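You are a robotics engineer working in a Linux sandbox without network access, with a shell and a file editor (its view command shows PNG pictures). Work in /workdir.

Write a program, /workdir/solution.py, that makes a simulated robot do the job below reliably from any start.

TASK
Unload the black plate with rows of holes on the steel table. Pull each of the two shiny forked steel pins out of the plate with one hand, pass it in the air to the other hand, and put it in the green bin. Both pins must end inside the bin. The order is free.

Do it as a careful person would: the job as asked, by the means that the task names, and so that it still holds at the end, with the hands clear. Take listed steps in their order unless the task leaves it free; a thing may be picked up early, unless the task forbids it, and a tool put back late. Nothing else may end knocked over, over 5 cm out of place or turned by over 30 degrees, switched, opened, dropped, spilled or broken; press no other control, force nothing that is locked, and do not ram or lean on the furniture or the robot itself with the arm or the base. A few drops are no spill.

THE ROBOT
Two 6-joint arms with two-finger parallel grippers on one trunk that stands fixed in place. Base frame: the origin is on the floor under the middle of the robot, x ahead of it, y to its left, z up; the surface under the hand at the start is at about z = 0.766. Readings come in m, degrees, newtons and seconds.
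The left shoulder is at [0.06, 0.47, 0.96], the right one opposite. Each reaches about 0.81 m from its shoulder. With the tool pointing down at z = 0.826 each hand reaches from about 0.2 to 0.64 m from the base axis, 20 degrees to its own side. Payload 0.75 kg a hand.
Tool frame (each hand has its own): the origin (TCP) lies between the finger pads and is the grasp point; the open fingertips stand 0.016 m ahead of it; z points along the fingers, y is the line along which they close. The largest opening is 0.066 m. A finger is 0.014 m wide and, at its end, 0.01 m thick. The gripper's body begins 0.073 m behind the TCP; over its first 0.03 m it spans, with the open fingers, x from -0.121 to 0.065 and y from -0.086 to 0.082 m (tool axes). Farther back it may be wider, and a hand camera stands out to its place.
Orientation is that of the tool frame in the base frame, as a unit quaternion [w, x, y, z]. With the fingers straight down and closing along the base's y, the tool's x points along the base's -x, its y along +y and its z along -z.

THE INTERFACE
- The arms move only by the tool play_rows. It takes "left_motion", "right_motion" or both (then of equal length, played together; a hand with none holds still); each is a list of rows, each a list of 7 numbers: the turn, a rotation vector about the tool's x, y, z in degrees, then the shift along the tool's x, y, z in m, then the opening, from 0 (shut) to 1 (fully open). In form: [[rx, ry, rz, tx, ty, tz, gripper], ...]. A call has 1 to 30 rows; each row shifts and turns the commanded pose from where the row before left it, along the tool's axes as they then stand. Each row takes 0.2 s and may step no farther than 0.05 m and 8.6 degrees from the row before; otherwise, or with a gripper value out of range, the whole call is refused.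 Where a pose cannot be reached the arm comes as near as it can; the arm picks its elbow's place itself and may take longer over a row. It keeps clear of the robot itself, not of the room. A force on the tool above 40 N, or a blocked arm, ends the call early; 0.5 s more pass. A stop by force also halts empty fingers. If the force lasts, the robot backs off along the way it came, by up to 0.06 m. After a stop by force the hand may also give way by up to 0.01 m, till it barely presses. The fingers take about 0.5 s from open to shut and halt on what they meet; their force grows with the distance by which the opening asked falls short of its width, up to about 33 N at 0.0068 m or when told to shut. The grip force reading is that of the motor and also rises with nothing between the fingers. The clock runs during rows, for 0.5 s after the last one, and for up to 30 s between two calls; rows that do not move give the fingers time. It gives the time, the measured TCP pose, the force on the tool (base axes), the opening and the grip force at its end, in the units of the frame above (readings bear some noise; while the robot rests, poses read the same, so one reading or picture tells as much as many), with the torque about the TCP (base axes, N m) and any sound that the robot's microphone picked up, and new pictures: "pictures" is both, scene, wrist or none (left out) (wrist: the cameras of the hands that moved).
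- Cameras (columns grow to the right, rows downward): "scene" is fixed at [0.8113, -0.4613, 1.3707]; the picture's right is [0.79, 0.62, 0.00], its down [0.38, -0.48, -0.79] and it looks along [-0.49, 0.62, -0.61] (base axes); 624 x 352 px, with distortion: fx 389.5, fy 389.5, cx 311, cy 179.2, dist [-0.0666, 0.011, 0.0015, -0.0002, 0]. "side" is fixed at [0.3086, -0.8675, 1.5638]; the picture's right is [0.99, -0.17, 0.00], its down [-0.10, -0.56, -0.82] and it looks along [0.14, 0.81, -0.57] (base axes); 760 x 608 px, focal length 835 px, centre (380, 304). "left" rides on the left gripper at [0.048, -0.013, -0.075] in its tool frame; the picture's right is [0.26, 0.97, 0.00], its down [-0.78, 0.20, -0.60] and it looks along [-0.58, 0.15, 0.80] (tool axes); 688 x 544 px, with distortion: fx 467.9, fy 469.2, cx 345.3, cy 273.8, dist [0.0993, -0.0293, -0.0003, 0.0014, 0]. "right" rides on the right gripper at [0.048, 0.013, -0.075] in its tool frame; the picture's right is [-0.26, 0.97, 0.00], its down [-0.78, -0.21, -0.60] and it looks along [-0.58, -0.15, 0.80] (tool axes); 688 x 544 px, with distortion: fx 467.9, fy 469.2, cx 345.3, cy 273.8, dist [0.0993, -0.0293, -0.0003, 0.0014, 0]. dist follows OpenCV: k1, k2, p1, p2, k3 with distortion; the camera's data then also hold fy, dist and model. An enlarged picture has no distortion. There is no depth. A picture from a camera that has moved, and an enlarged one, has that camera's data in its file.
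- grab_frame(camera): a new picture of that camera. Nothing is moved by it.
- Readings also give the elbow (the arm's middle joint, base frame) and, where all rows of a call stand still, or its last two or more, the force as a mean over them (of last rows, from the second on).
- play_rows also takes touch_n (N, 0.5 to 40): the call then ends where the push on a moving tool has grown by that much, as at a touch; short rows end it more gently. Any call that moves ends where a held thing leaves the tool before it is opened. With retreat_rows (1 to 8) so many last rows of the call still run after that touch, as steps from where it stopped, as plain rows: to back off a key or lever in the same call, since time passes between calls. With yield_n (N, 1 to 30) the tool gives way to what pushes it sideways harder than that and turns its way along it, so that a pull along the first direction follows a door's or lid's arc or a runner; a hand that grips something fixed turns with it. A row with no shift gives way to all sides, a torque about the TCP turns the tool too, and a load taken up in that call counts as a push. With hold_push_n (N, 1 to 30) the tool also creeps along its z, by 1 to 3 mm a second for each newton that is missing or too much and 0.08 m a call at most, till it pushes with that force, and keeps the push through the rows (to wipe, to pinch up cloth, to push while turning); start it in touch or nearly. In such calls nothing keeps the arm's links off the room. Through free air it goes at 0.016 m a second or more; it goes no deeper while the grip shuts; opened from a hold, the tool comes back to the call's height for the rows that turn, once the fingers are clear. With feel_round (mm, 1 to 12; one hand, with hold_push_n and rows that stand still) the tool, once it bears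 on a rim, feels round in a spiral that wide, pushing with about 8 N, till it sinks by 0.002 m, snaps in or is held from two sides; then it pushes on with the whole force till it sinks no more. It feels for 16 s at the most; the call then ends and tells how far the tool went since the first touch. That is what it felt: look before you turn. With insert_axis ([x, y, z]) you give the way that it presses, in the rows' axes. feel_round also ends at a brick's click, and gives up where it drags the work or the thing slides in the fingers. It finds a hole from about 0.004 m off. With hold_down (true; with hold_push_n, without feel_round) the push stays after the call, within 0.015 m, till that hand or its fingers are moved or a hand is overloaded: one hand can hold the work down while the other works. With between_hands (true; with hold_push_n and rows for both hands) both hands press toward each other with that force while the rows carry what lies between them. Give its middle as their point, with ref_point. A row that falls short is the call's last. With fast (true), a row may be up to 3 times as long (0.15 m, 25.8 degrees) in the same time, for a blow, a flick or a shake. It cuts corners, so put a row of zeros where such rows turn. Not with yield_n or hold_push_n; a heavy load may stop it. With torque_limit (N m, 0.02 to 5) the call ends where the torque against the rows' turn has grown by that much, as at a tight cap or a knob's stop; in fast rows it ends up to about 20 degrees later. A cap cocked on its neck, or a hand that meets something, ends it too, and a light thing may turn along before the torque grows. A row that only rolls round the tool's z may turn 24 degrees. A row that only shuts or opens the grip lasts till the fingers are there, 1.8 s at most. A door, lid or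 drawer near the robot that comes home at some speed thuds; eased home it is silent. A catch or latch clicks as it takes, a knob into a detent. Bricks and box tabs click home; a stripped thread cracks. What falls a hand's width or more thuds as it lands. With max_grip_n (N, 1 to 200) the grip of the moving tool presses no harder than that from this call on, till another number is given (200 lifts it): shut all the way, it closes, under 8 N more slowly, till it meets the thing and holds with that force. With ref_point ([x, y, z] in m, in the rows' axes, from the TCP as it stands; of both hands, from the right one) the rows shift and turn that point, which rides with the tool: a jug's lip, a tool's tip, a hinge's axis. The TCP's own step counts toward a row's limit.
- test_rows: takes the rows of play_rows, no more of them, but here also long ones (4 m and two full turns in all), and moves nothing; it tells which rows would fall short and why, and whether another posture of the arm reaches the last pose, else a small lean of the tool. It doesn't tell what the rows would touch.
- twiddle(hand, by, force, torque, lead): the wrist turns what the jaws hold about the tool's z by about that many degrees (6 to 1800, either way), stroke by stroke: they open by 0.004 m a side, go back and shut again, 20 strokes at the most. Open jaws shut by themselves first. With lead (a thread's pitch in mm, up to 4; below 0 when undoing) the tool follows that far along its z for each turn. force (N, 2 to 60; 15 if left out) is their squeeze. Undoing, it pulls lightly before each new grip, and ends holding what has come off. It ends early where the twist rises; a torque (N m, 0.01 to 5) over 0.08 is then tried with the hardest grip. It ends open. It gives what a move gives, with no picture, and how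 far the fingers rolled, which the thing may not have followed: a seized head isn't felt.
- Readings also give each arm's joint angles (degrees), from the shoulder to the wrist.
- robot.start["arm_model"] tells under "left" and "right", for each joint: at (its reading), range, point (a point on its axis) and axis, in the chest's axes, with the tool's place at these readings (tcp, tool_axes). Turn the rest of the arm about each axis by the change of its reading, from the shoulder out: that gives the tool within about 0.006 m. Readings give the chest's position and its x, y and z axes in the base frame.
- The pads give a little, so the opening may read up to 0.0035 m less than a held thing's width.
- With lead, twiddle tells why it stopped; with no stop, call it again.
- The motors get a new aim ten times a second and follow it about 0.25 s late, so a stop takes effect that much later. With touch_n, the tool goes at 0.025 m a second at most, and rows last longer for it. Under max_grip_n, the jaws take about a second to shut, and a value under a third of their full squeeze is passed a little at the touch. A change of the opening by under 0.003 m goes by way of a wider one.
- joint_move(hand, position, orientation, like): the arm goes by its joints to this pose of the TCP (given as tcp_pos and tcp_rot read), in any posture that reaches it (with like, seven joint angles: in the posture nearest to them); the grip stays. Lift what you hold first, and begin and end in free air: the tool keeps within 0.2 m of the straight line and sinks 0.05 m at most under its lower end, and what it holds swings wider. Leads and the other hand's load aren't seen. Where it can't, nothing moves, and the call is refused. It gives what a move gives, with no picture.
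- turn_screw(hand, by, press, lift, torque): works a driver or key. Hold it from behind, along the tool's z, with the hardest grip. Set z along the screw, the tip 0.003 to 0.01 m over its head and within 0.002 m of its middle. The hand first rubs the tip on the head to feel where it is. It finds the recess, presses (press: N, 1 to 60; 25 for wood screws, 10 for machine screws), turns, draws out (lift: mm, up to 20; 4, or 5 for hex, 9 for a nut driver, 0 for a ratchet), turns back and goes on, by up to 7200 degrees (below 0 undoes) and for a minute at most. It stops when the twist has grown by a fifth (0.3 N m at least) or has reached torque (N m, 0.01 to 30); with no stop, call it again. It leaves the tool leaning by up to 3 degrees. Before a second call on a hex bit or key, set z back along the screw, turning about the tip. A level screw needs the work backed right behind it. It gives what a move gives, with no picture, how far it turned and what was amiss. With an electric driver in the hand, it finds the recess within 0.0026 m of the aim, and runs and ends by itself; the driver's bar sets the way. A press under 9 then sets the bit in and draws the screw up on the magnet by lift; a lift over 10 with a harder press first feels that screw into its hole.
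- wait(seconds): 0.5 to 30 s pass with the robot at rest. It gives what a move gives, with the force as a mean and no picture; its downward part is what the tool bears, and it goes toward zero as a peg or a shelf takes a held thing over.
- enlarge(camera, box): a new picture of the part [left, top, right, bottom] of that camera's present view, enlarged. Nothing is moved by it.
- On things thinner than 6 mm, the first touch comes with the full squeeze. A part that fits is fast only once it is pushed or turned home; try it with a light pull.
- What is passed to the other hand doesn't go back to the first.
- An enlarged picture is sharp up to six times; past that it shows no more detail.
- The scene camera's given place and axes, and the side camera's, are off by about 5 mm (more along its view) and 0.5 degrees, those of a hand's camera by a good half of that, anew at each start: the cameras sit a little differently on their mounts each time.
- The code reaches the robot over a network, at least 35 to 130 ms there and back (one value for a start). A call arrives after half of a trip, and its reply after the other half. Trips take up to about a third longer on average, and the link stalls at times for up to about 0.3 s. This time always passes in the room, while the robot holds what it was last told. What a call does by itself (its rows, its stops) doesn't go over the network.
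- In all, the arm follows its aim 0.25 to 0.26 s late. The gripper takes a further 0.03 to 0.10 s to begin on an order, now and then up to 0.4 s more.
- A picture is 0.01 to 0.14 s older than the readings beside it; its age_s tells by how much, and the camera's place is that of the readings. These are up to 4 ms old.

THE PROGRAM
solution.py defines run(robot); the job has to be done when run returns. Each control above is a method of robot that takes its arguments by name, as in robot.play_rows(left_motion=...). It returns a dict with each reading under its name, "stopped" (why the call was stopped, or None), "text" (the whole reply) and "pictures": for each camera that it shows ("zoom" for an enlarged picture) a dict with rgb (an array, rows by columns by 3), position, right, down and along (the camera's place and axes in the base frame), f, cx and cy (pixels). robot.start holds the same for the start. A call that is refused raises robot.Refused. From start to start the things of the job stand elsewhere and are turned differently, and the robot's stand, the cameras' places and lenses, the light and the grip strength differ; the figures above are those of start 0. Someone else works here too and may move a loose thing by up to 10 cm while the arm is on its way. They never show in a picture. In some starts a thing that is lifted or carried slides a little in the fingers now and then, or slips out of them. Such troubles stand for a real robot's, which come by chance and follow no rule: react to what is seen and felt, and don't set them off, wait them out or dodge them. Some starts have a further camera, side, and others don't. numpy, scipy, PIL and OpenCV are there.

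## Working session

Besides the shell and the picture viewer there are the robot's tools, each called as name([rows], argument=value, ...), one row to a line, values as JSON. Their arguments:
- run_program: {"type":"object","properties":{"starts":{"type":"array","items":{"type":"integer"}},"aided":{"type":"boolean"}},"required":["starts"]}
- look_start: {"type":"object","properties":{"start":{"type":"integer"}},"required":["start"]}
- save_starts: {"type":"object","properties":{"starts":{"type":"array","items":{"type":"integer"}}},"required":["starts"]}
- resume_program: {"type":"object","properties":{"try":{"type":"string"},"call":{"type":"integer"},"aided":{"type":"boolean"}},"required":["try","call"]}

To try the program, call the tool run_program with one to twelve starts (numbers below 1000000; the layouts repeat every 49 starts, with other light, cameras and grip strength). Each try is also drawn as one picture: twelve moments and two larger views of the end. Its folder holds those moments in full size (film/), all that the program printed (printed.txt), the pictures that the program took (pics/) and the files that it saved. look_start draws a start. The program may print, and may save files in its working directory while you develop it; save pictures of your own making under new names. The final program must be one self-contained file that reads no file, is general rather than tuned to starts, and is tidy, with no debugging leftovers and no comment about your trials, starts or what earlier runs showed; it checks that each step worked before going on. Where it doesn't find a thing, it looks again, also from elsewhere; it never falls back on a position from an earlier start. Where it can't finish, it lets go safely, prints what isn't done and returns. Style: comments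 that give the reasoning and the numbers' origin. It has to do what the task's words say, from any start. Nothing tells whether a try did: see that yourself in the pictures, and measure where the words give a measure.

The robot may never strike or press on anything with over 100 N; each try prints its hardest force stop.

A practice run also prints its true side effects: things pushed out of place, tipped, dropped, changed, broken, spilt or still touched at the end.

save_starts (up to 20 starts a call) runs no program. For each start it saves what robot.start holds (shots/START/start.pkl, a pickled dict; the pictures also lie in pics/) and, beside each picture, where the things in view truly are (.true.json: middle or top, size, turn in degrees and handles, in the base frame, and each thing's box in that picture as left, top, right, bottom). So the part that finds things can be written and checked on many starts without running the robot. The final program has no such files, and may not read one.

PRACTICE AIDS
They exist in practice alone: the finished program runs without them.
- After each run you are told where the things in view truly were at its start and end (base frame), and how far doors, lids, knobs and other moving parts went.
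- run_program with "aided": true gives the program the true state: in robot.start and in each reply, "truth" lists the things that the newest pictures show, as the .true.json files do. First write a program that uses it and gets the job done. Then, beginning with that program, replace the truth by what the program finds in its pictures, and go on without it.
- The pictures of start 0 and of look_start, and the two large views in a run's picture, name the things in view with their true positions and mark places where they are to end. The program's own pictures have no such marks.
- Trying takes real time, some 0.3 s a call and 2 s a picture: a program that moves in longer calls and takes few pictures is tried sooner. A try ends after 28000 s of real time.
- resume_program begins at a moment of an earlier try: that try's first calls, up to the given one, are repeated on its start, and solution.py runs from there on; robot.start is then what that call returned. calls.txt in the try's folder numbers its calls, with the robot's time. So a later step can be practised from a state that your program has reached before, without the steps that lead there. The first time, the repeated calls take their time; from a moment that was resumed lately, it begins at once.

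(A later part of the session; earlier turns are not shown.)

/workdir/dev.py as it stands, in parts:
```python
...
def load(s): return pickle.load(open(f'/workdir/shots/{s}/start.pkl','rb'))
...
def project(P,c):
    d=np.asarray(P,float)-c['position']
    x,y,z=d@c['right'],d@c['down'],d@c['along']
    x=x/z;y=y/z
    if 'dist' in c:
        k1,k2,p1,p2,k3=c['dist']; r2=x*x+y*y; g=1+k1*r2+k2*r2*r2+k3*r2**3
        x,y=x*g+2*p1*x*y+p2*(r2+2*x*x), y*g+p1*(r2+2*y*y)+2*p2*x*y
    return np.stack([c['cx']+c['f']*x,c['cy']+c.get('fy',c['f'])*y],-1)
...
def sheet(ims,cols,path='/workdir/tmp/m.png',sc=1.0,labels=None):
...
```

run_program(starts=[0], aided=true)

```text
start 0: the program ran to its end; ended at 39 s after 24 calls; force stops 0; side effects: pin on the floor; picture: runs/006_start0/film.png
truly, at the start (base frame, m): burred steel pin middle [0.555, 0.005, 0.784], turned -80.0 degrees; green parts bin middle [0.525, 0.162, 0.78], turned -9.0 degrees; burred steel pin middle [0.555, -0.18, 0.784], turned -65.0 degrees; blue bench buffer middle [0.538, 0.5, 0.94], slid to 0.0 (shut 0.0, open 0.018); cream regulator knob middle [0.23, 0.461, 0.785], turned to 135.0 degrees (shut 0.0, open 270.0); bolt middle [0.695, 0.18, 0.759], turned -90.0 degrees; buffer switch middle [0.641, 0.49, 0.878], turned to 0.0 degrees (shut 0.0, open 45.0); buffer wheel spindle middle [0.535, 0.58, 1.003], turned to -0.0 degrees (shut 0.0, open 360.0)
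truly, at the end (base frame, m): burred steel pin middle [0.155, -0.204, 0.009], turned -68.0 degrees; green parts bin middle [0.525, 0.162, 0.78], turned -9.0 degrees; burred steel pin middle [0.555, -0.18, 0.784], turned -65.0 degrees; bolt middle [0.695, 0.18, 0.759], turned -90.0 degrees
truly, parts that move: blue bench buffer slides from 0 (shut) to 18 (open) mm: 0 at the start, 0 to 0 on the way, 0 at the end; cream regulator knob turns from 0 (shut) to 270 (open) degrees: 135 at the start, 135 to 135 on the way, 135 at the end; buffer switch turns from 0 (shut) to 45 (open) degrees: 0 at the start, 0 to 0 on the way, 0 at the end; buffer wheel spindle turns from 0 (shut) to 360 (open) degrees: -0 at the start, -0 to -0 on the way, -0 at the end
2]}, {'name': 'burred steel pin', 'centre': [0.555, -0.18, 0.784], 'size': [0.018, 0.018, 0.068], 'yaw': -65.0, 'tilt': 0, 'foot_top_z': [0.75, 0.818]}]
lclose left t 31.5 pos [ 0.381 -0.061  0.882] err mm [4.7 2.9 2.9] deg [-0.  -0.2  0.7] F [-7.9, 16.0, 7.9] gap 0.0 25.9 q [58.4, 44.2, 0.0, 101.6, 0.3, -55.9, -0.4] None
[{'name': 'burred steel pin', 'centre': [0.381, -0.079, 0.909], 'size': [0.018, 0.018, 0.068], 'yaw': -34.0, 'tilt': 37, 'foot_top_z': [0.876, 0.941]}, {'name': 'burred steel pin', 'centre': [0.555, -0.18, 0.784], 'size': [0.018, 0.018, 0.068], 'yaw': -65.0, 'tilt': 0, 'foot_top_z': [0.75, 0.818]}]
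ropen right t 32.5 pos [ 0.38 -0.06  0.94] err mm [  0.   -3.1 -12.4] deg [-1.1  1.1 -0.1] F [0.1, 0.9, -7.8] gap 0.0459 0.0 q [51.7, 13.2, 0.0, 116.5, -3.9, -3.2, 3.9] None
[{'name': 'burred steel pin', 'centre': [0.188, -0.149, 0.69], 'size': [0.018, 0.018, 0.068], 'yaw': 95.0, 'tilt': 166, 'foot_top_z': [0.655, 0.726]}, {'name': 'burred steel pin', 'centre': [0.555, -0.18, 0.784], 'size': [0.018, 0.018, 0.068], 'yaw': -65.0, 'tilt': 0, 'foot_top_z': [0.75, 0.818]}]
rback right t 34.4 pos [ 0.33  -0.125  0.997] err mm [ 1.9  1.  -2.2] deg [-0.4  0.1 -0. ] F [8.0, 10.6, -3.4] gap 0.0459 0.0 q [51.9, -7.5, 0.0, 128.4, 1.0, 4.4, -1.3] None
[{'name': 'burred steel pin', 'centre': [0.155, -0.204, 0.009], 'size': [0.018, 0.018, 0.068], 'yaw': -68.0, 'tilt': 91, 'foot_top_z': [-0.001, 0.019]}, {'name': 'burred steel pin', 'centre': [0.555, -0.18, 0.784], 'size': [0.018, 0.018, 0.068], 'yaw': -65.0, 'tilt': 0, 'foot_top_z': [0.75, 0.818]}]
l1 left t 37.2 pos [0.38 0.03 0.92] err mm [ -1.1   2.6 -15.1] deg [1.4 0.8 0. ] F [-3.0, 4.3, -8.7] gap 0.0 25.6 q [54.0, 23.9, 0.0, 91.7, -0.4, 36.2, 0.2] None
[{'name': 'burred steel pin', 'centre': [0.155, -0.204, 0.009], 'size': [0.018, 0.018, 0.068], 'yaw': -68.0, 'tilt': 91, 'foot_top_z': [-0.001, 0.019]}, {'name': 'burred steel pin', 'centre': [0.555, -0.18, 0.784], 'size': [0.018, 0.018, 0.068], 'yaw': -65.0, 'tilt': 0, 'foot_top_z': [0.75, 0.818]}]
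l2 left t 38.8 pos [0.4  0.05 0.9 ] err mm [-1.3  0.3  1.7] deg [-0.2 -0.6 -0.2] F [-14.6, 16.4, -2.9] gap 0.0 25.5 q [51.2, 33.2, 0.0, 72.3, -0.3, 64.1, 0.0] None
[{'name': 'burred steel pin', 'centre': [0.155, -0.204, 0.009], 'size': [0.018, 0.018, 0.068], 'yaw': -68.0, 'tilt': 91, 'foot_top_z': [-0.001, 0.019]}, {'name': 'burred steel pin', 'centre': [0.555, -0.18, 0.784], 'size': [0.018, 0.018, 0.068], 'yaw': -65.0, 'tilt': 0, 'foot_top_z': [0.75, 0.818]}]
```

```bash
cd /workdir; sed -e "s/'name': 'burred steel pin', //g; s/'size': \[0.018, 0.018, 0.068\], //g; s/, {'centre': \[0.555, -0.18.*//" runs/006_start0/printed.txt | cut -c1-190 | head -24; python3 -c "
from dev import *
L=pickle.load(open('runs/006_start0/log.pkl','rb'))
ims=[];lab=[]
for x in L['log']:
    for c,p in x['r']['pictures'].items():
        if c!='scene' and x['tag'] not in ('rback','l1','l2'): ims.append(cv2.resize(p['rgb'],(480,int(480*p['rgb'].shape[0]/p['rgb'].shape[1])),interpolation=cv2.INTER_AREA)); lab.append(x['tag']+' '+c)
sheet(ims,4,labels=lab)
"
```

```text
park left t 2.6 pos [0.25 0.2  1.  ] err mm [ 0.9 -0.6 -3.6] deg [0.8 0.2 0.6] F [10.4, -12.2, 5.6] gap 0.0659 0.0 q [54.9, -3.4, 0.0, 106.3, -0.2, 77.9, 0.7] None
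 right t 5.0 pos [ 0.42 -0.15  0.93] err mm [0.3 2.4 6.3] deg [ 0.6 -0.4  0.2] F [1.0, 1.4, 5.9] gap 0.0658 0.0 q [41.7, 20.2, 0.0, 86.9, 0.3, 62.2, -0.2] None
 right t 7.5 pos [ 0.484 -0.063  0.897] err mm [0.8 1.6 9. ] deg [ 0.4 -0.  -0.3] F [0.6, 0.3, 6.0] gap 0.0658 0.0 q [43.9, 26.5, 0.0, 101.0, 4.9, -2.8, -4.4] None
pin d0.08 right t 9.2 pos [ 0.508 -0.04   0.854] err mm [-1.7  0.5  3.8] deg [0.  0.2 0.3] F [-9.0, -9.5, 4.9] gap 0.0658 0.1 q [43.9, 36.6, 0.0, 93.5, -3.4, -4.8, 3.4] None
pin d0.04 right t 10.9 pos [ 0.533 -0.018  0.827] err mm [-3.1  1.   4.9] deg [ 0.2 -0.   0.3] F [-11.8, -11.5, 4.6] gap 0.0658 0.1 q [43.8, 44.6, 0.0, 83.7, -5.2, -3.4, 5.1] None
pin d0.0 right t 12.5 pos [0.558 0.004 0.803] err mm [-0.9 -0.6  4.2] deg [ 0.1 -0.3 -0.1] F [-10.4, -15.2, 5.5] gap 0.0658 0.1 q [43.6, 53.2, 0.0, 71.6, -10.2, 0.0, 10.0] None
close right t 13.7 pos [0.558 0.004 0.803] err mm [-2.7  1.3  3.1] deg [ 0.1  0.2 -0.2] F [-10.9, -13.3, 5.4] gap 0.018 32.9 q [43.8, 53.3, 0.0, 71.4, -9.7, 0.3, 9.9] None
[{'centre': [0.557, 0.004, 0.784], 'yaw': -77.0, 'tilt': 3, 'foot_top_z': [0.75, 0.819]}
lift right t 17.0 pos [0.558 0.004 0.863] err mm [ -4.4  -0.8 -25.7] deg [-1.3  1.7 -0. ] F [7.1, 7.1, -9.2] gap 0.0175 32.8 q [43.7, 49.3, 0.0, 71.2, 1.7, 6.8, -1.5] None
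[{'centre': [0.558, 0.002, 0.816], 'yaw': -73.0, 'tilt': 2, 'foot_top_z': [0.781, 0.85]}
carry right t 20.2 pos [ 0.38 -0.06  0.94] err mm [  1.5  -0.9 -11.6] deg [-0.9  0.9 -0.2] F [8.4, 11.9, -5.0] gap 0.0175 32.6 q [51.8, 13.5, 0.0, 116.0, -1.9, -3.2, 2.0] None
[{'centre': [0.386, -0.062, 0.907], 'yaw': -65.0, 'tilt': 3, 'foot_top_z': [0.872, 0.941]}
 left t 22.5 pos [0.27 0.13 0.98] err mm [ 3.3  0.8 -3.6] deg [0.9 0.1 0.2] F [7.5, -10.4, 1.3] gap 0.0659 0.1 q [57.9, -10.0, 0.0, 126.7, -0.4, 24.2, -0.1] None
 left t 25.1 pos [0.319 0.042 0.906] err mm [-0.3  1.8  2. ] deg [ 0.3  0.1 -0.1] F [-5.6, 8.7, 9.2] gap 0.0659 0.1 q [58.6, 29.3, 0.0, 131.1, -0.4, -70.1, 0.0] None
take d0.08 left t 26.7 pos [0.34  0.008 0.886] err mm [-0.2 -0.2  3.5] deg [-0.2 -0.2 -0.2] F [-7.1, 10.3, 7.3] gap 0.0659 0.1 q [58.7, 36.4, 0.0, 121.0, -0.2, -67.6, 0.0] None
take d0.04 left t 28.3 pos [ 0.361 -0.026  0.883] err mm [ 0.9 -0.1  4. ] deg [-0.1 -0.1  0. ] F [-8.3, 11.3, 6.5] gap 0.0659 0.2 q [58.6, 40.2, 0.0, 111.5, -0.3, -61.8, 0.1] None
take d0.0 left t 30.0 pos [ 0.381 -0.061  0.882] err mm [-0.6  1.2  2.2] deg [ 0.1 -0.3 -0.1] F [-15.0, 22.4, 7.4] gap 0.0658 0.1 q [58.8, 44.2, 0.0, 101.9, 0.0, -56.1, -0.3] None
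[{'centre': [0.394, -0.08, 0.906], 'yaw': -41.0, 'tilt': 13, 'foot_top_z': [0.871, 0.942]}
lclose left t 31.5 pos [ 0.381 -0.061  0.882] err mm [4.7 2.9 2.9] deg [-0.  -0.2  0.7] F [-7.9, 16.0, 7.9] gap 0.0 25.9 q [58.4, 44.2, 0.0, 101.6, 0.3, -55.9, -0.4] None
[{'centre': [0.381, -0.079, 0.909], 'yaw': -34.0, 'tilt': 37, 'foot_top_z': [0.876, 0.941]}
ropen right t 32.5 pos [ 0.38 -0.06  0.94] err mm [  0.   -3.1 -12.4] deg [-1.1  1.1 -0.1] F [0.1, 0.9, -7.8] gap 0.0459 0.0 q [51.7, 13.2, 0.0, 116.5, -3.9, -3.2, 3.9] None
[{'centre': [0.188, -0.149, 0.69], 'yaw': 95.0, 'tilt': 166, 'foot_top_z': [0.655, 0.726]}
rback right t 34.4 pos [ 0.33  -0.125  0.997] err mm [ 1.9  1.  -2.2] deg [-0.4  0.1 -0. ] F [8.0, 10.6, -3.4] gap 0.0459 0.0 q [51.9, -7.5, 0.0, 128.4, 1.0, 4.4, -1.3] None
[{'centre': [0.155, -0.204, 0.009], 'yaw': -68.0, 'tilt': 91, 'foot_top_z': [-0.001, 0.019]}
```

View /workdir/tmp/m.png

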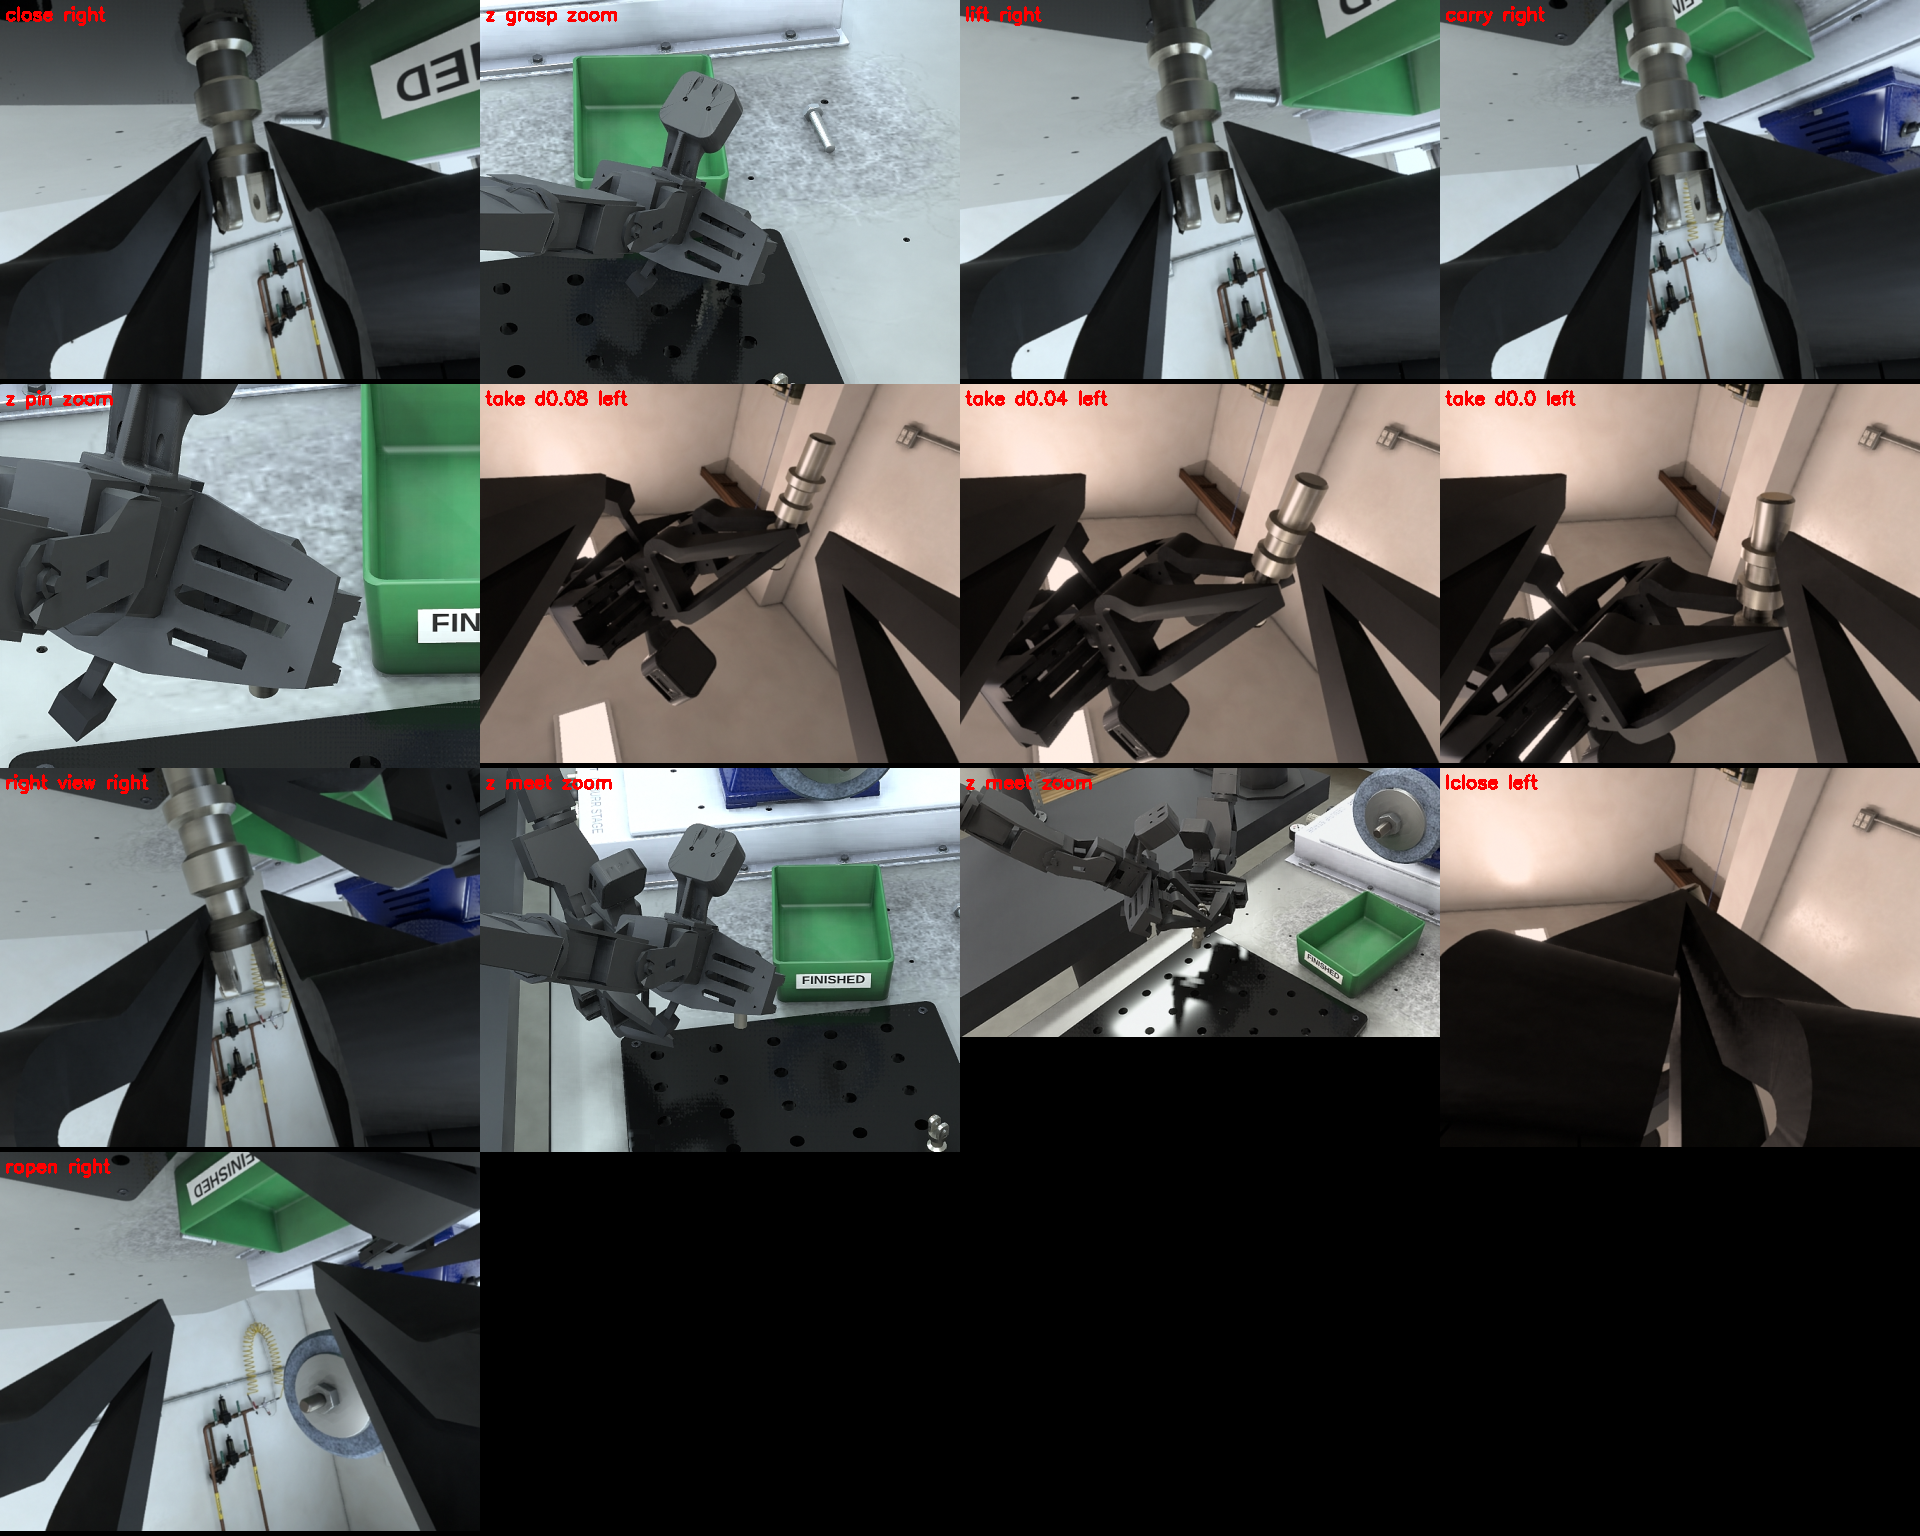

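```bash
cd /workdir; cat >> dev.py <<'E'
def rays(uv,c):
    K=np.array([[c['f'],0,c['cx']],[0,c.get('fy',c['f']),c['cy']],[0,0,1]])
    n=cv2.undistortPoints(np.asarray(uv,float).reshape(-1,1,2),K,np.asarray(c.get('dist',np.zeros(5)))).reshape(-1,2)
    d=n[:,:1]*c['right']+n[:,1:]*c['down']+c['along']
    return d/np.linalg.norm(d,axis=1,keepdims=True)
def logpics(run):
    L=pickle.load(open(f'/workdir/runs/{run}/log.pkl','rb'))
    return {(x['tag'],c):(p,x['r']) for x in L['log'] for c,p in x['r']['pictures'].items()}
def sideview(c,foot,axis,res=0.0001,z0=-0.004,z1=0.074,w=0.014):
    foot=np.array(foot);axis=np.array(axis,float);axis/=np.linalg.norm(axis)
    s=np.cross(axis,foot-c['position']); s/=np.linalg.norm(s)
    Z,S=np.meshgrid(np.arange(z1,z0,-res),np.arange(-w,w,res),indexing='ij')
    uv=project(foot+Z[...,None]*axis+S[...,None]*s,c).astype(np.float32)
    return cv2.remap(c['rgb'],uv[...,0],uv[...,1],cv2.INTER_CUBIC)
E
python3 -c "
from dev import *
A=logpics('006_start0')
ims=[]
for k,box in ((('carry','right'),(220,0,460,360)),(('take d0.04','left'),(380,80,560,350)),(('take d0.08','left'),(380,40,540,280))):
    im=A[k][0]['rgb'][box[1]:box[3],box[0]:box[2]]
    s=900/im.shape[0]
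    ims.append(cv2.resize(im,None,fx=s,fy=s,interpolation=cv2.INTER_CUBIC)); print(s)
sheet(ims,3)
"
```

```text
2.5
3.3333333333333335
3.75
```

View /workdir/tmp/m.png

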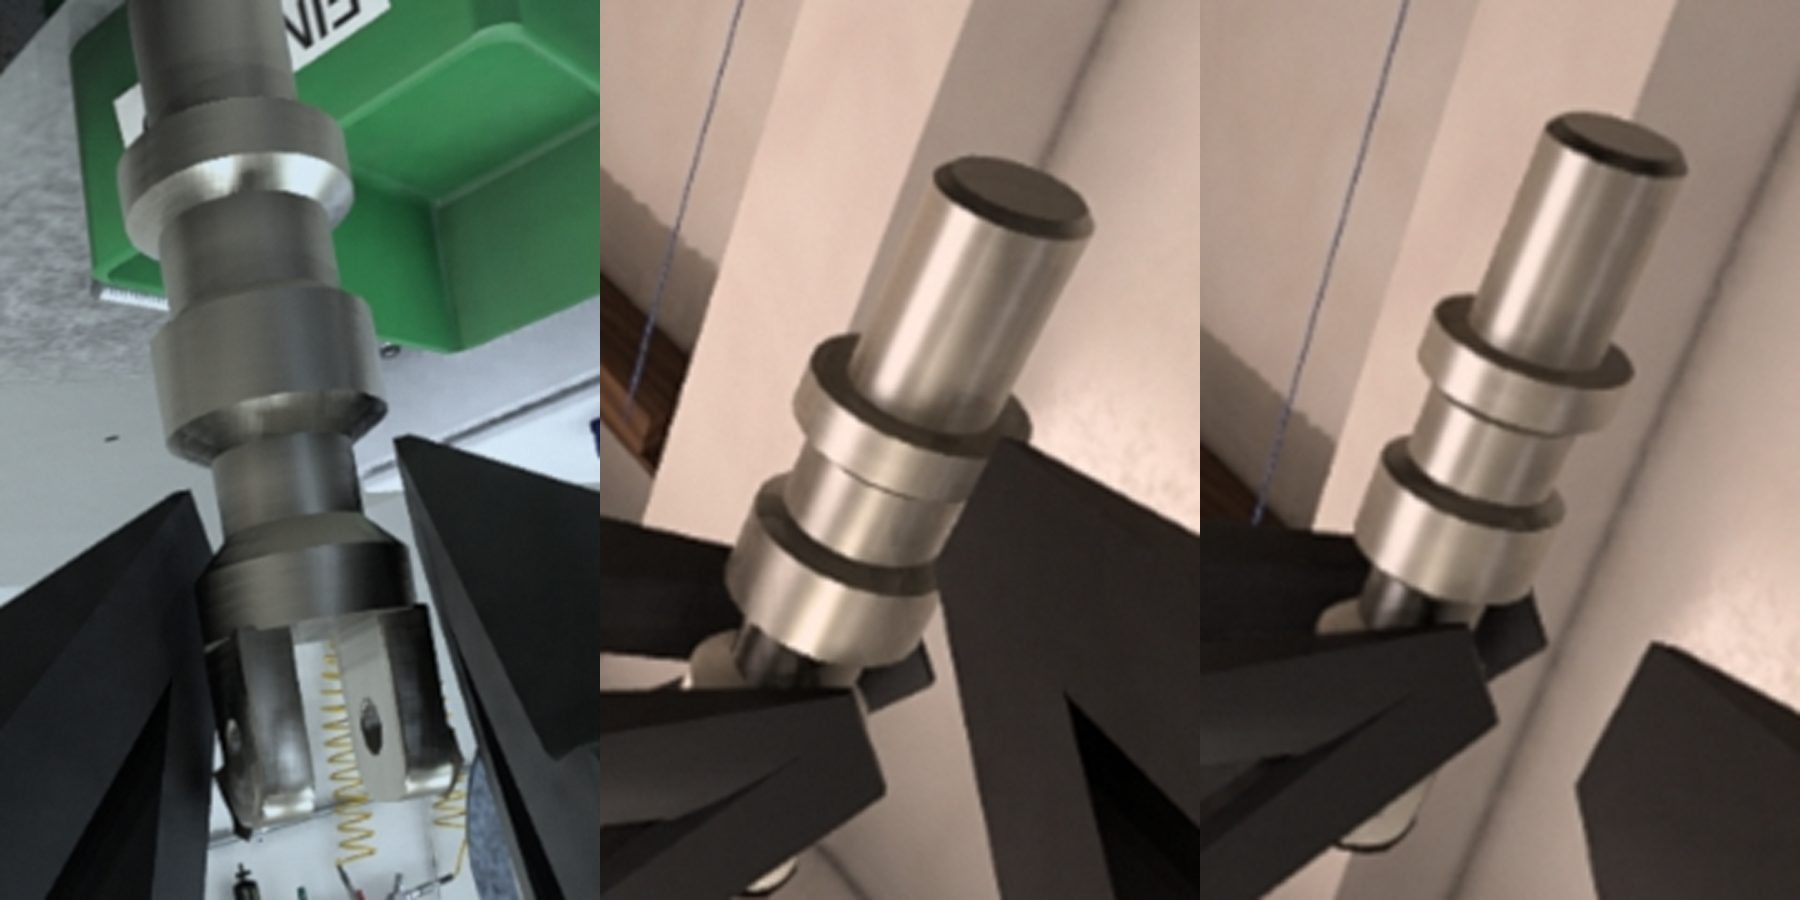

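```bash
cd /workdir; cat > vis.py <<'E'
import numpy as np, cv2
from scipy.optimize import minimize
from scipy.spatial.transform import Rotation
from dev import project
def unit(v):
    v=np.asarray(v,float); return v/np.linalg.norm(v,axis=-1,keepdims=True)
def across(axis, hint):
    a=unit(hint-(hint@axis)*axis); return a,np.cross(axis,a)

PROFILE=np.array([(0,0),(0,5),(1,6),(16,6),(16,9),(20,9),(22,6.5),(29,6.5),(30,8.5),(38,8.5),(40.5,5),(47,5),(49.5,7.5),(54,7.5),(54,0)],float)/1000

def outline(profile, foot, axis, eye, step=0.001):
    """edge points in the part's own frame (u toward the eye, v, axis) and their tangents"""
    e=eye-foot; eh=e@axis; eu=np.linalg.norm(e-eh*axis)
    pts,tan,idx=[],[],[]
    for i,(h,r) in enumerate(profile):
        if r>0:
            a=np.linspace(0,2*np.pi,int(2*np.pi*r/step),endpoint=False)
            pts.append(np.c_[r*np.cos(a),r*np.sin(a),np.full_like(a,h)]); tan.append(np.c_[-np.sin(a),np.cos(a),0*a]); idx.append(np.c_[np.full_like(a,i),0*a,a])
    for i,((h0,r0),(h1,r1)) in enumerate(zip(profile[:-1],profile[1:])):
        if h1-h0>1e-6:
            c=(r0+(r1-r0)/(h1-h0)*(eh-h0))/eu
            if abs(c)<1:
                n=max(1,int(np.hypot(h1-h0,r1-r0)/step)); t=(np.arange(n)+0.5)/n
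                for s in (1,-1):
                    d=np.array([c,s*np.sqrt(1-c*c)]); r=r0+t*(r1-r0)
                    pts.append(np.c_[r*d[0],r*d[1],h0+t*(h1-h0)]); tan.append(np.tile(unit([*(d*(r1-r0)),h1-h0]),(n,1))); idx.append(np.c_[np.full_like(t,i),t,np.full_like(t,np.arctan2(d[1],d[0]))])
    pts,tan,idx=np.vstack(pts),np.vstack(tan),np.vstack(idx)
    ray=unit(np.array([eu,0,eh])-pts)
    q=pts[:,None]+ray[:,None]*(step*np.r_[0.5,1:30])[:,None]
    hs=profile[:,0]+1e-7*np.arange(len(profile))
    hidden=(np.hypot(q[...,0],q[...,1])<np.interp(q[...,2],hs,profile[:,1],0,0)-0.1*step).any(1)
    return pts[~hidden],tan[~hidden],idx[~hidden]

def place(pts,foot,axis,eye):
    u,v=across(axis,eye-foot); B=np.array([u,v,axis]); return pts@B

class Patch:
    def __init__(s,cam,centre,up,half,res):
        s.eye=cam['position']; s.dist=np.linalg.norm(centre-s.eye); s.w=(centre-s.eye)/s.dist
        s.u,s.v=across(s.w,up); s.res=res; s.centre=centre
        s.n=n=int(half/res); g=np.arange(-n,n+1)*res
        P=centre+g[None,:,None]*s.u+g[:,None,None]*s.v
        uv=project(P,cam).astype(np.float32)
        src=np.log(cam['rgb'].astype(np.float32)+20)
        ratio=res*cam['f']/s.dist
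        src=cv2.GaussianBlur(src,(0,0),max(0.7,0.8*ratio))
        im=cv2.remap(src,uv[...,0],uv[...,1],cv2.INTER_CUBIC,borderMode=cv2.BORDER_REPLICATE)
        s.rgb=cv2.remap(cam['rgb'],uv[...,0],uv[...,1],cv2.INTER_LINEAR)
        H,W=src.shape[:2]
        s.seen=(uv[...,0]>2)&(uv[...,0]<W-3)&(uv[...,1]>2)&(uv[...,1]<H-3)
        gx,gy=cv2.Sobel(im,-1,1,0,scale=1/8),cv2.Sobel(im,-1,0,1,scale=1/8)
        xx,yy,xy=(gx*gx).mean(2),(gy*gy).mean(2),(gx*gy).mean(2)
        z=(xx-yy)+2j*xy; m=np.sqrt(np.abs(z)).astype(np.float32); th=(np.angle(z)/2).astype(np.float32)
        X,Y=np.meshgrid(*[np.arange(2*n+1,dtype=np.float32)]*2)
        ridge=(m>=cv2.remap(m,X+np.cos(th),Y+np.sin(th),cv2.INTER_LINEAR))&(m>cv2.remap(m,X-np.cos(th),Y-np.sin(th),cv2.INTER_LINEAR))
        z=z/(m*m+0.015**2)*(ridge&s.seen)
        s.edges=np.dstack([z.real,z.imag]).astype(np.float32)
    def field(s,sig): return cv2.GaussianBlur(s.edges,(0,0),sig)*(sig*np.sqrt(2*np.pi))
    def px(s,P):
        d=P-s.eye; k=s.dist/s.res/(d@s.w)
        return np.stack([d@s.u*k,d@s.v*k],-1)+s.n
    def marks(s,pts,tan,foot,axis):
        P=foot+place(pts,foot,axis,s.eye); T=place(tan,foot,axis,s.eye)
        p=s.px(P); t=s.px(P+1e-4*T)-p
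        z=(t[:,1]-1j*t[:,0])**2; w=np.sqrt(np.abs(z)); z=z/np.maximum(w,1e-9)/w.sum()
        return p,np.c_[z.real,z.imag]
    def score(s,F,p,m):
        p=p.astype(np.float32)
        return float((cv2.remap(F,p[None,:,0],p[None,:,1],cv2.INTER_LINEAR)[0]*m).sum())
    def scan(s,F,p,m,reach):
        r=int(reach/s.res); ij=np.round(p).astype(int); lo=ij.min(0); sz=ij.max(0)-lo+1
        T=np.zeros((sz[1],sz[0],2),np.float32); np.add.at(T,(ij[:,1]-lo[1],ij[:,0]-lo[0]),m)
        pad=r+int(sz.max()); G=cv2.copyMakeBorder(F,pad,pad,pad,pad,cv2.BORDER_CONSTANT)
        x,y=lo+pad-r
        C=cv2.matchTemplate(G[y:y+sz[1]+2*r,x:x+sz[0]+2*r],T,cv2.TM_CCORR)
        _,best,_,(j,i)=cv2.minMaxLoc(C)
        return best,np.array([j-r,i-r])

def fit(cam,foot,axis,reach=0.03,depth=0.03,turn=9,span=(0,1),profile=PROFILE,verbose=False):
    foot=np.array(foot,float); axis=unit(axis); L=0.034
    mid=foot+L*axis; eye=cam['position']
    dist=np.linalg.norm(mid-eye); res=max(0.0004,0.8*dist/cam['f'])
    P=Patch(cam,mid,axis,0.045+reach,res)
    def model(f,a):
        pts,tan,_=outline(profile,f,a,eye); k=(pts[:,2]>=span[0])&(pts[:,2]<=span[1]); return pts[k],tan[k]
    F=P.field(2.0); c=[]
    nd=int(np.ceil(depth/dist/0.05))
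    for tip in ((-turn*0.8,0,turn*0.8) if turn else (0,)):
        a1=Rotation.from_rotvec(P.v*tip,degrees=True).apply(axis)
        pts,tan=model(mid-L*a1,a1)
        for rot in np.arange(-turn,turn+0.1,4.5):
            a=Rotation.from_rotvec(P.w*rot,degrees=True).apply(a1)
            for dd in np.linspace(-depth,depth,2*nd+1):
                m=mid+dd*P.w
                sc,sh=P.scan(F,*P.marks(pts,tan,m-L*a,a),reach)
                c.append((sc,m+(sh[0]*P.u+sh[1]*P.v)*res*(dist+dd)/dist,a))
    c.sort(key=lambda x:-x[0]); out=[]
    for sc,m,a in c[:3]:
        for sig in (2.0,1.2):
            F=P.field(sig); pts,tan=model(m-L*a,a)
            def pose(x):
                return m+(x[0]*P.u+x[1]*P.v)*res+x[2]*unit(m-eye)*dist*res/0.025, Rotation.from_rotvec((x[3]*P.w+2*x[4]*P.v)*res/0.025).apply(a)
            def cost(x):
                mm,aa=pose(x); return -P.score(F,*P.marks(pts,tan,mm-L*aa,aa))
            o=minimize(cost,np.zeros(5),method='Nelder-Mead',options=dict(initial_simplex=np.vstack([np.zeros(5),np.eye(5)*1.5]),xatol=0.05,fatol=1e-3))
            m,a=pose(o.x)
        out.append((-o.fun,m-L*a,a))
    if verbose: print([round(x[0],2) for x in c[:3]],[round(x[0],2) for x in out])
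    return max(out,key=lambda x:x[0])+(P,)
def draw(P,foot,axis,profile=PROFILE,k=2,span=(0,1),half=110):
    pts,tan,_=outline(profile,foot,axis,P.eye); kk=(pts[:,2]>=span[0])&(pts[:,2]<=span[1]); p,_=P.marks(pts[kk],tan[kk],foot,axis)
    im=cv2.resize(P.rgb,None,fx=k,fy=k,interpolation=cv2.INTER_CUBIC)
    for x,y in (p+0.5)*k-0.5: cv2.circle(im,(int(round(x)),int(round(y))),1,(255,0,0),-1)
    c=P.px(foot+0.034*axis)*k
    return cv2.getRectSubPix(im,(int(half*2*k),int(half*k)),(float(c[0]),float(c[1])))
E
cat > t1.py <<'E'
from dev import *; from vis import *; import time
A=logpics('006_start0'); B=logpics('005_start0')
jobs=[(A['carry','right'],[0.386,-0.062,0.873],(0,1)),(A['lift','right'],[0.558,0.002,0.782],(0,1)),(A['take d0.08','left'],[0.386,-0.062,0.873],(0,0.046)),(A['take d0.04','left'],[0.386,-0.062,0.873],(0,0.046))]
for t in ('pin t30 d0.04','pin t45 d0.04','pin t60 d0.04','pin t30 d0.12','pin t60 d0.12','look1','look0'): jobs.append((B[t,'right'],[0.555,-0.18,0.75],(0.0165,1)))
for t in ('pin2 t45 d0.04','pin2 t60 d0.04','pin2 t60 d0.07','pin2 t60 d0.12'): jobs.append((B[t,'right'],[0.555,0.005,0.75],(0.0165,1)))
if __name__=='__main__':
  ims=[];res=[]
  for (c,r),f,span in jobs:
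    t=time.time(); sc,foot,axis,P=fit(c,f,[0,0,1],span=span,reach=0.04,verbose=True)
    print(round(sc,2),np.round((foot+0.034*axis-f-[0,0,0.034])*1000,1),np.round(axis,3),round(time.time()-t,1))
    ims.append(draw(P,foot,axis,span=span,k=2.6)); res.append((c,foot,axis,span))
  sheet(ims,3); pickle.dump(res,open('tmp/fits.pkl','wb'))
E
python3 t1.py
```

```text
Traceback (most recent call last):
  File "/workdir/t1.py", line 9, in <module>
    t=time.time(); sc,foot,axis,P=fit(c,f,[0,0,1],span=span,reach=0.04,verbose=True)
                                  ~~~^^^^^^^^^^^^^^^^^^^^^^^^^^^^^^^^^^^^^^^^^^^^^^^
  File "/workdir/vis.py", line 96, in fit
    sc,sh=P.scan(F,*P.marks(pts,tan,m-L*a,a),reach)
          ~~~~~~^^^^^^^^^^^^^^^^^^^^^^^^^^^^^^^^^^^
  File "/workdir/vis.py", line 76, in scan
    C=cv2.matchTemplate(G[y:y+sz[1]+2*r,x:x+sz[0]+2*r],T,cv2.TM_CCORR)
cv2.error: OpenCV(4.12.0) /io/opencv/modules/imgproc/src/templmatch.cpp:1168: error: (-215:Assertion failed) (depth == CV_8U || depth == CV_32F) && type == _templ.type() && _img.dims() <= 2 in function 'matchTemplate'
```

View /workdir/tmp/m.png

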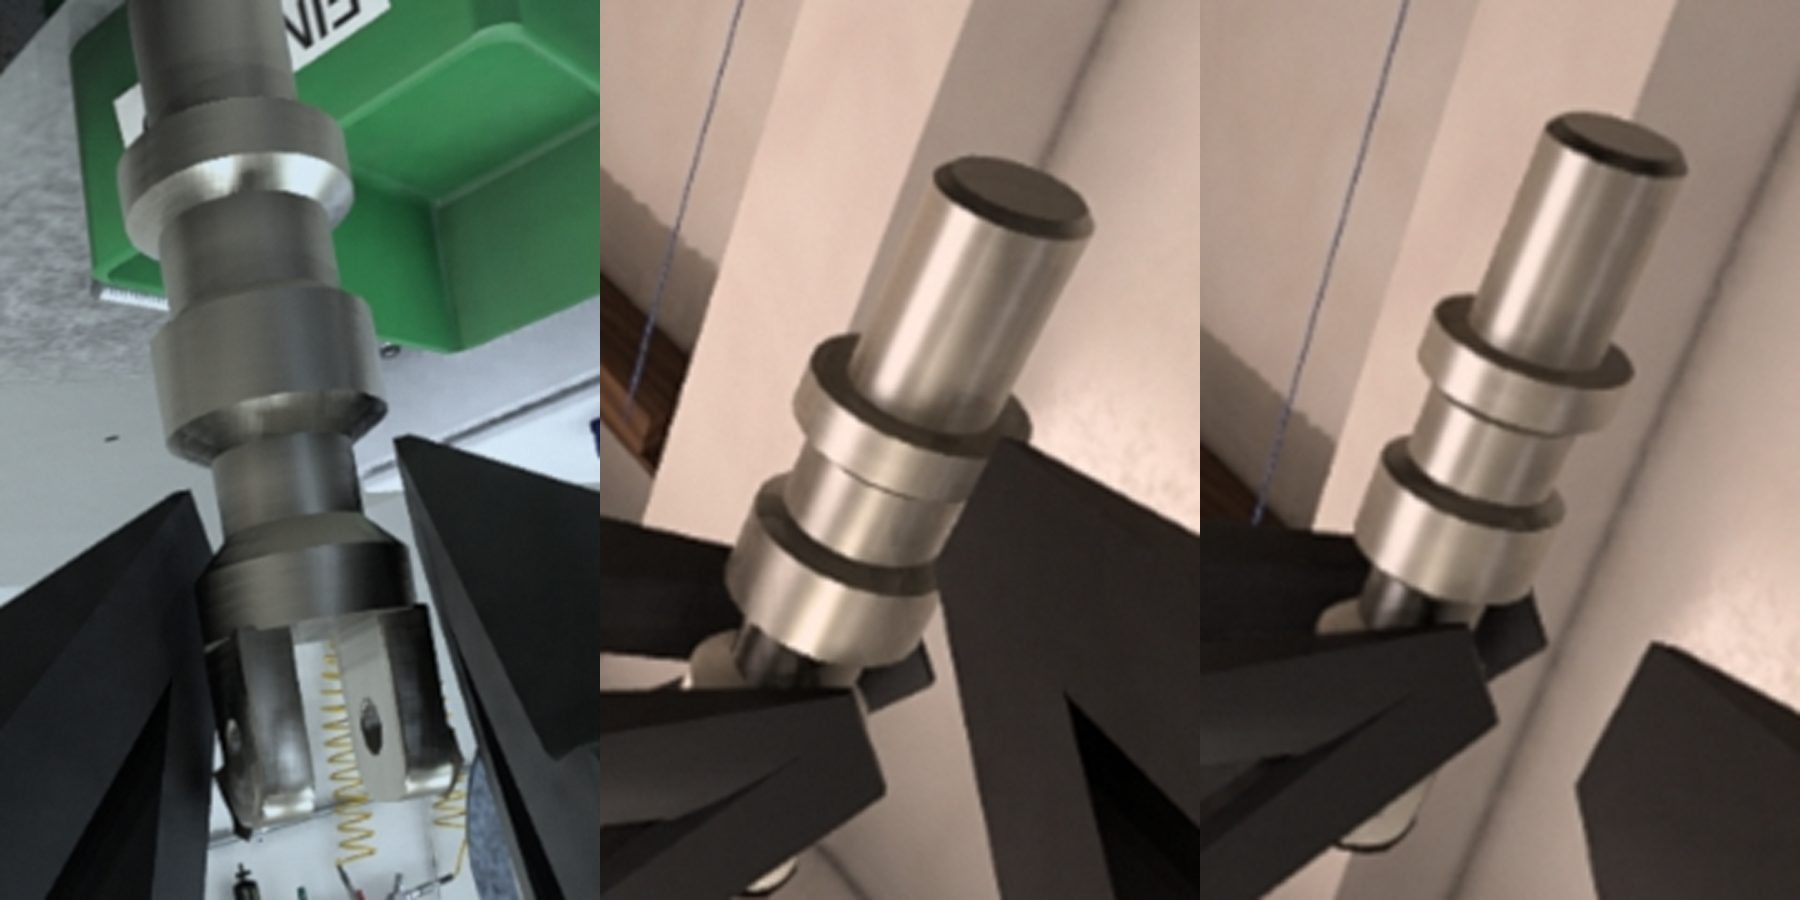

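```bash
cd /workdir; sed -i 's/\*(sig\*np.sqrt(2\*np.pi))/*float(sig*np.sqrt(2*np.pi))/' vis.py; python3 t1.py
```

```text
[0.46, 0.46, 0.44] [np.float64(0.43), np.float64(0.43), np.float64(0.43)]
0.43 [-1.6  4.   1.3] [-0.048 -0.089  0.995] 3.4
[0.42, 0.4, 0.38] [np.float64(0.38), np.float64(0.38), np.float64(0.37)]
0.38 [0.6 5.5 0.3] [-0.016 -0.047  0.999] 3.1
[0.65, 0.65, 0.64] [np.float64(0.61), np.float64(0.61), np.float64(0.61)]
0.61 [28.5 24.3 -6.5] [ 0.083 -0.061  0.995] 2.0
[0.54, 0.54, 0.5] [np.float64(0.52), np.float64(0.52), np.float64(0.52)]
0.52 [24.8 23.4 -5.5] [ 0.069 -0.03   0.997] 2.6
[0.69, 0.65, 0.63] [np.float64(0.64), np.float64(0.64), np.float64(0.64)]
0.64 [-2.2  0.3  5.9] [-0.084 -0.033  0.996] 2.3
[0.67, 0.61, 0.61] [np.float64(0.61), np.float64(0.62), np.float64(0.62)]
0.62 [-1.6  2.1  3.3] [-0.078 -0.041  0.996] 2.1
[0.51, 0.5, 0.48] [np.float64(0.45), np.float64(0.43), np.float64(0.43)]
0.45 [-2.7  4.5  3. ] [-0.053 -0.028  0.998] 2.1
[0.72, 0.69, 0.66] [np.float64(0.68), np.float64(0.68), np.float64(0.68)]
0.68 [-3.  -0.9  9.1] [-0.085 -0.035  0.996] 1.6
[0.35, 0.34, 0.33] [np.float64(0.32), np.float64(0.32), np.float64(0.32)]
0.32 [-6.6  3.8  5.2] [-0.057 -0.037  0.998] 1.7
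[0.66, 0.65, 0.6] [np.float64(0.64), np.float64(0.64), np.float64(0.64)]
0.64 [-2.1 -3.9 10. ] [-0.106  0.     0.994] 1.4
[0.59, 0.58, 0.57] [np.float64(0.57), np.float64(0.57), np.float64(0.57)]
0.57 [-2.3 -5.2 11.6] [-0.106 -0.007  0.994] 1.0
[0.59, 0.57, 0.55] [np.float64(0.54), np.float64(0.54), np.float64(0.54)]
0.54 [-1.8  2.4  2.6] [-0.064 -0.042  0.997] 2.2
[0.4, 0.4, 0.38] [np.float64(0.37), np.float64(0.37), np.float64(0.37)]
0.37 [ 1.   8.5 -0.2] [0.018 0.026 1.   ] 2.1
[0.33, 0.32, 0.31] [np.float64(0.24), np.float64(0.27), np.float64(0.23)]
0.27 [-22.    7.5  28.6] [0.011 0.088 0.996] 2.2
[0.6, 0.55, 0.54] [np.float64(0.51), np.float64(0.51), np.float64(0.51)]
0.51 [ 4.1 12.4 -1.3] [0.024 0.009 1.   ] 1.6
```

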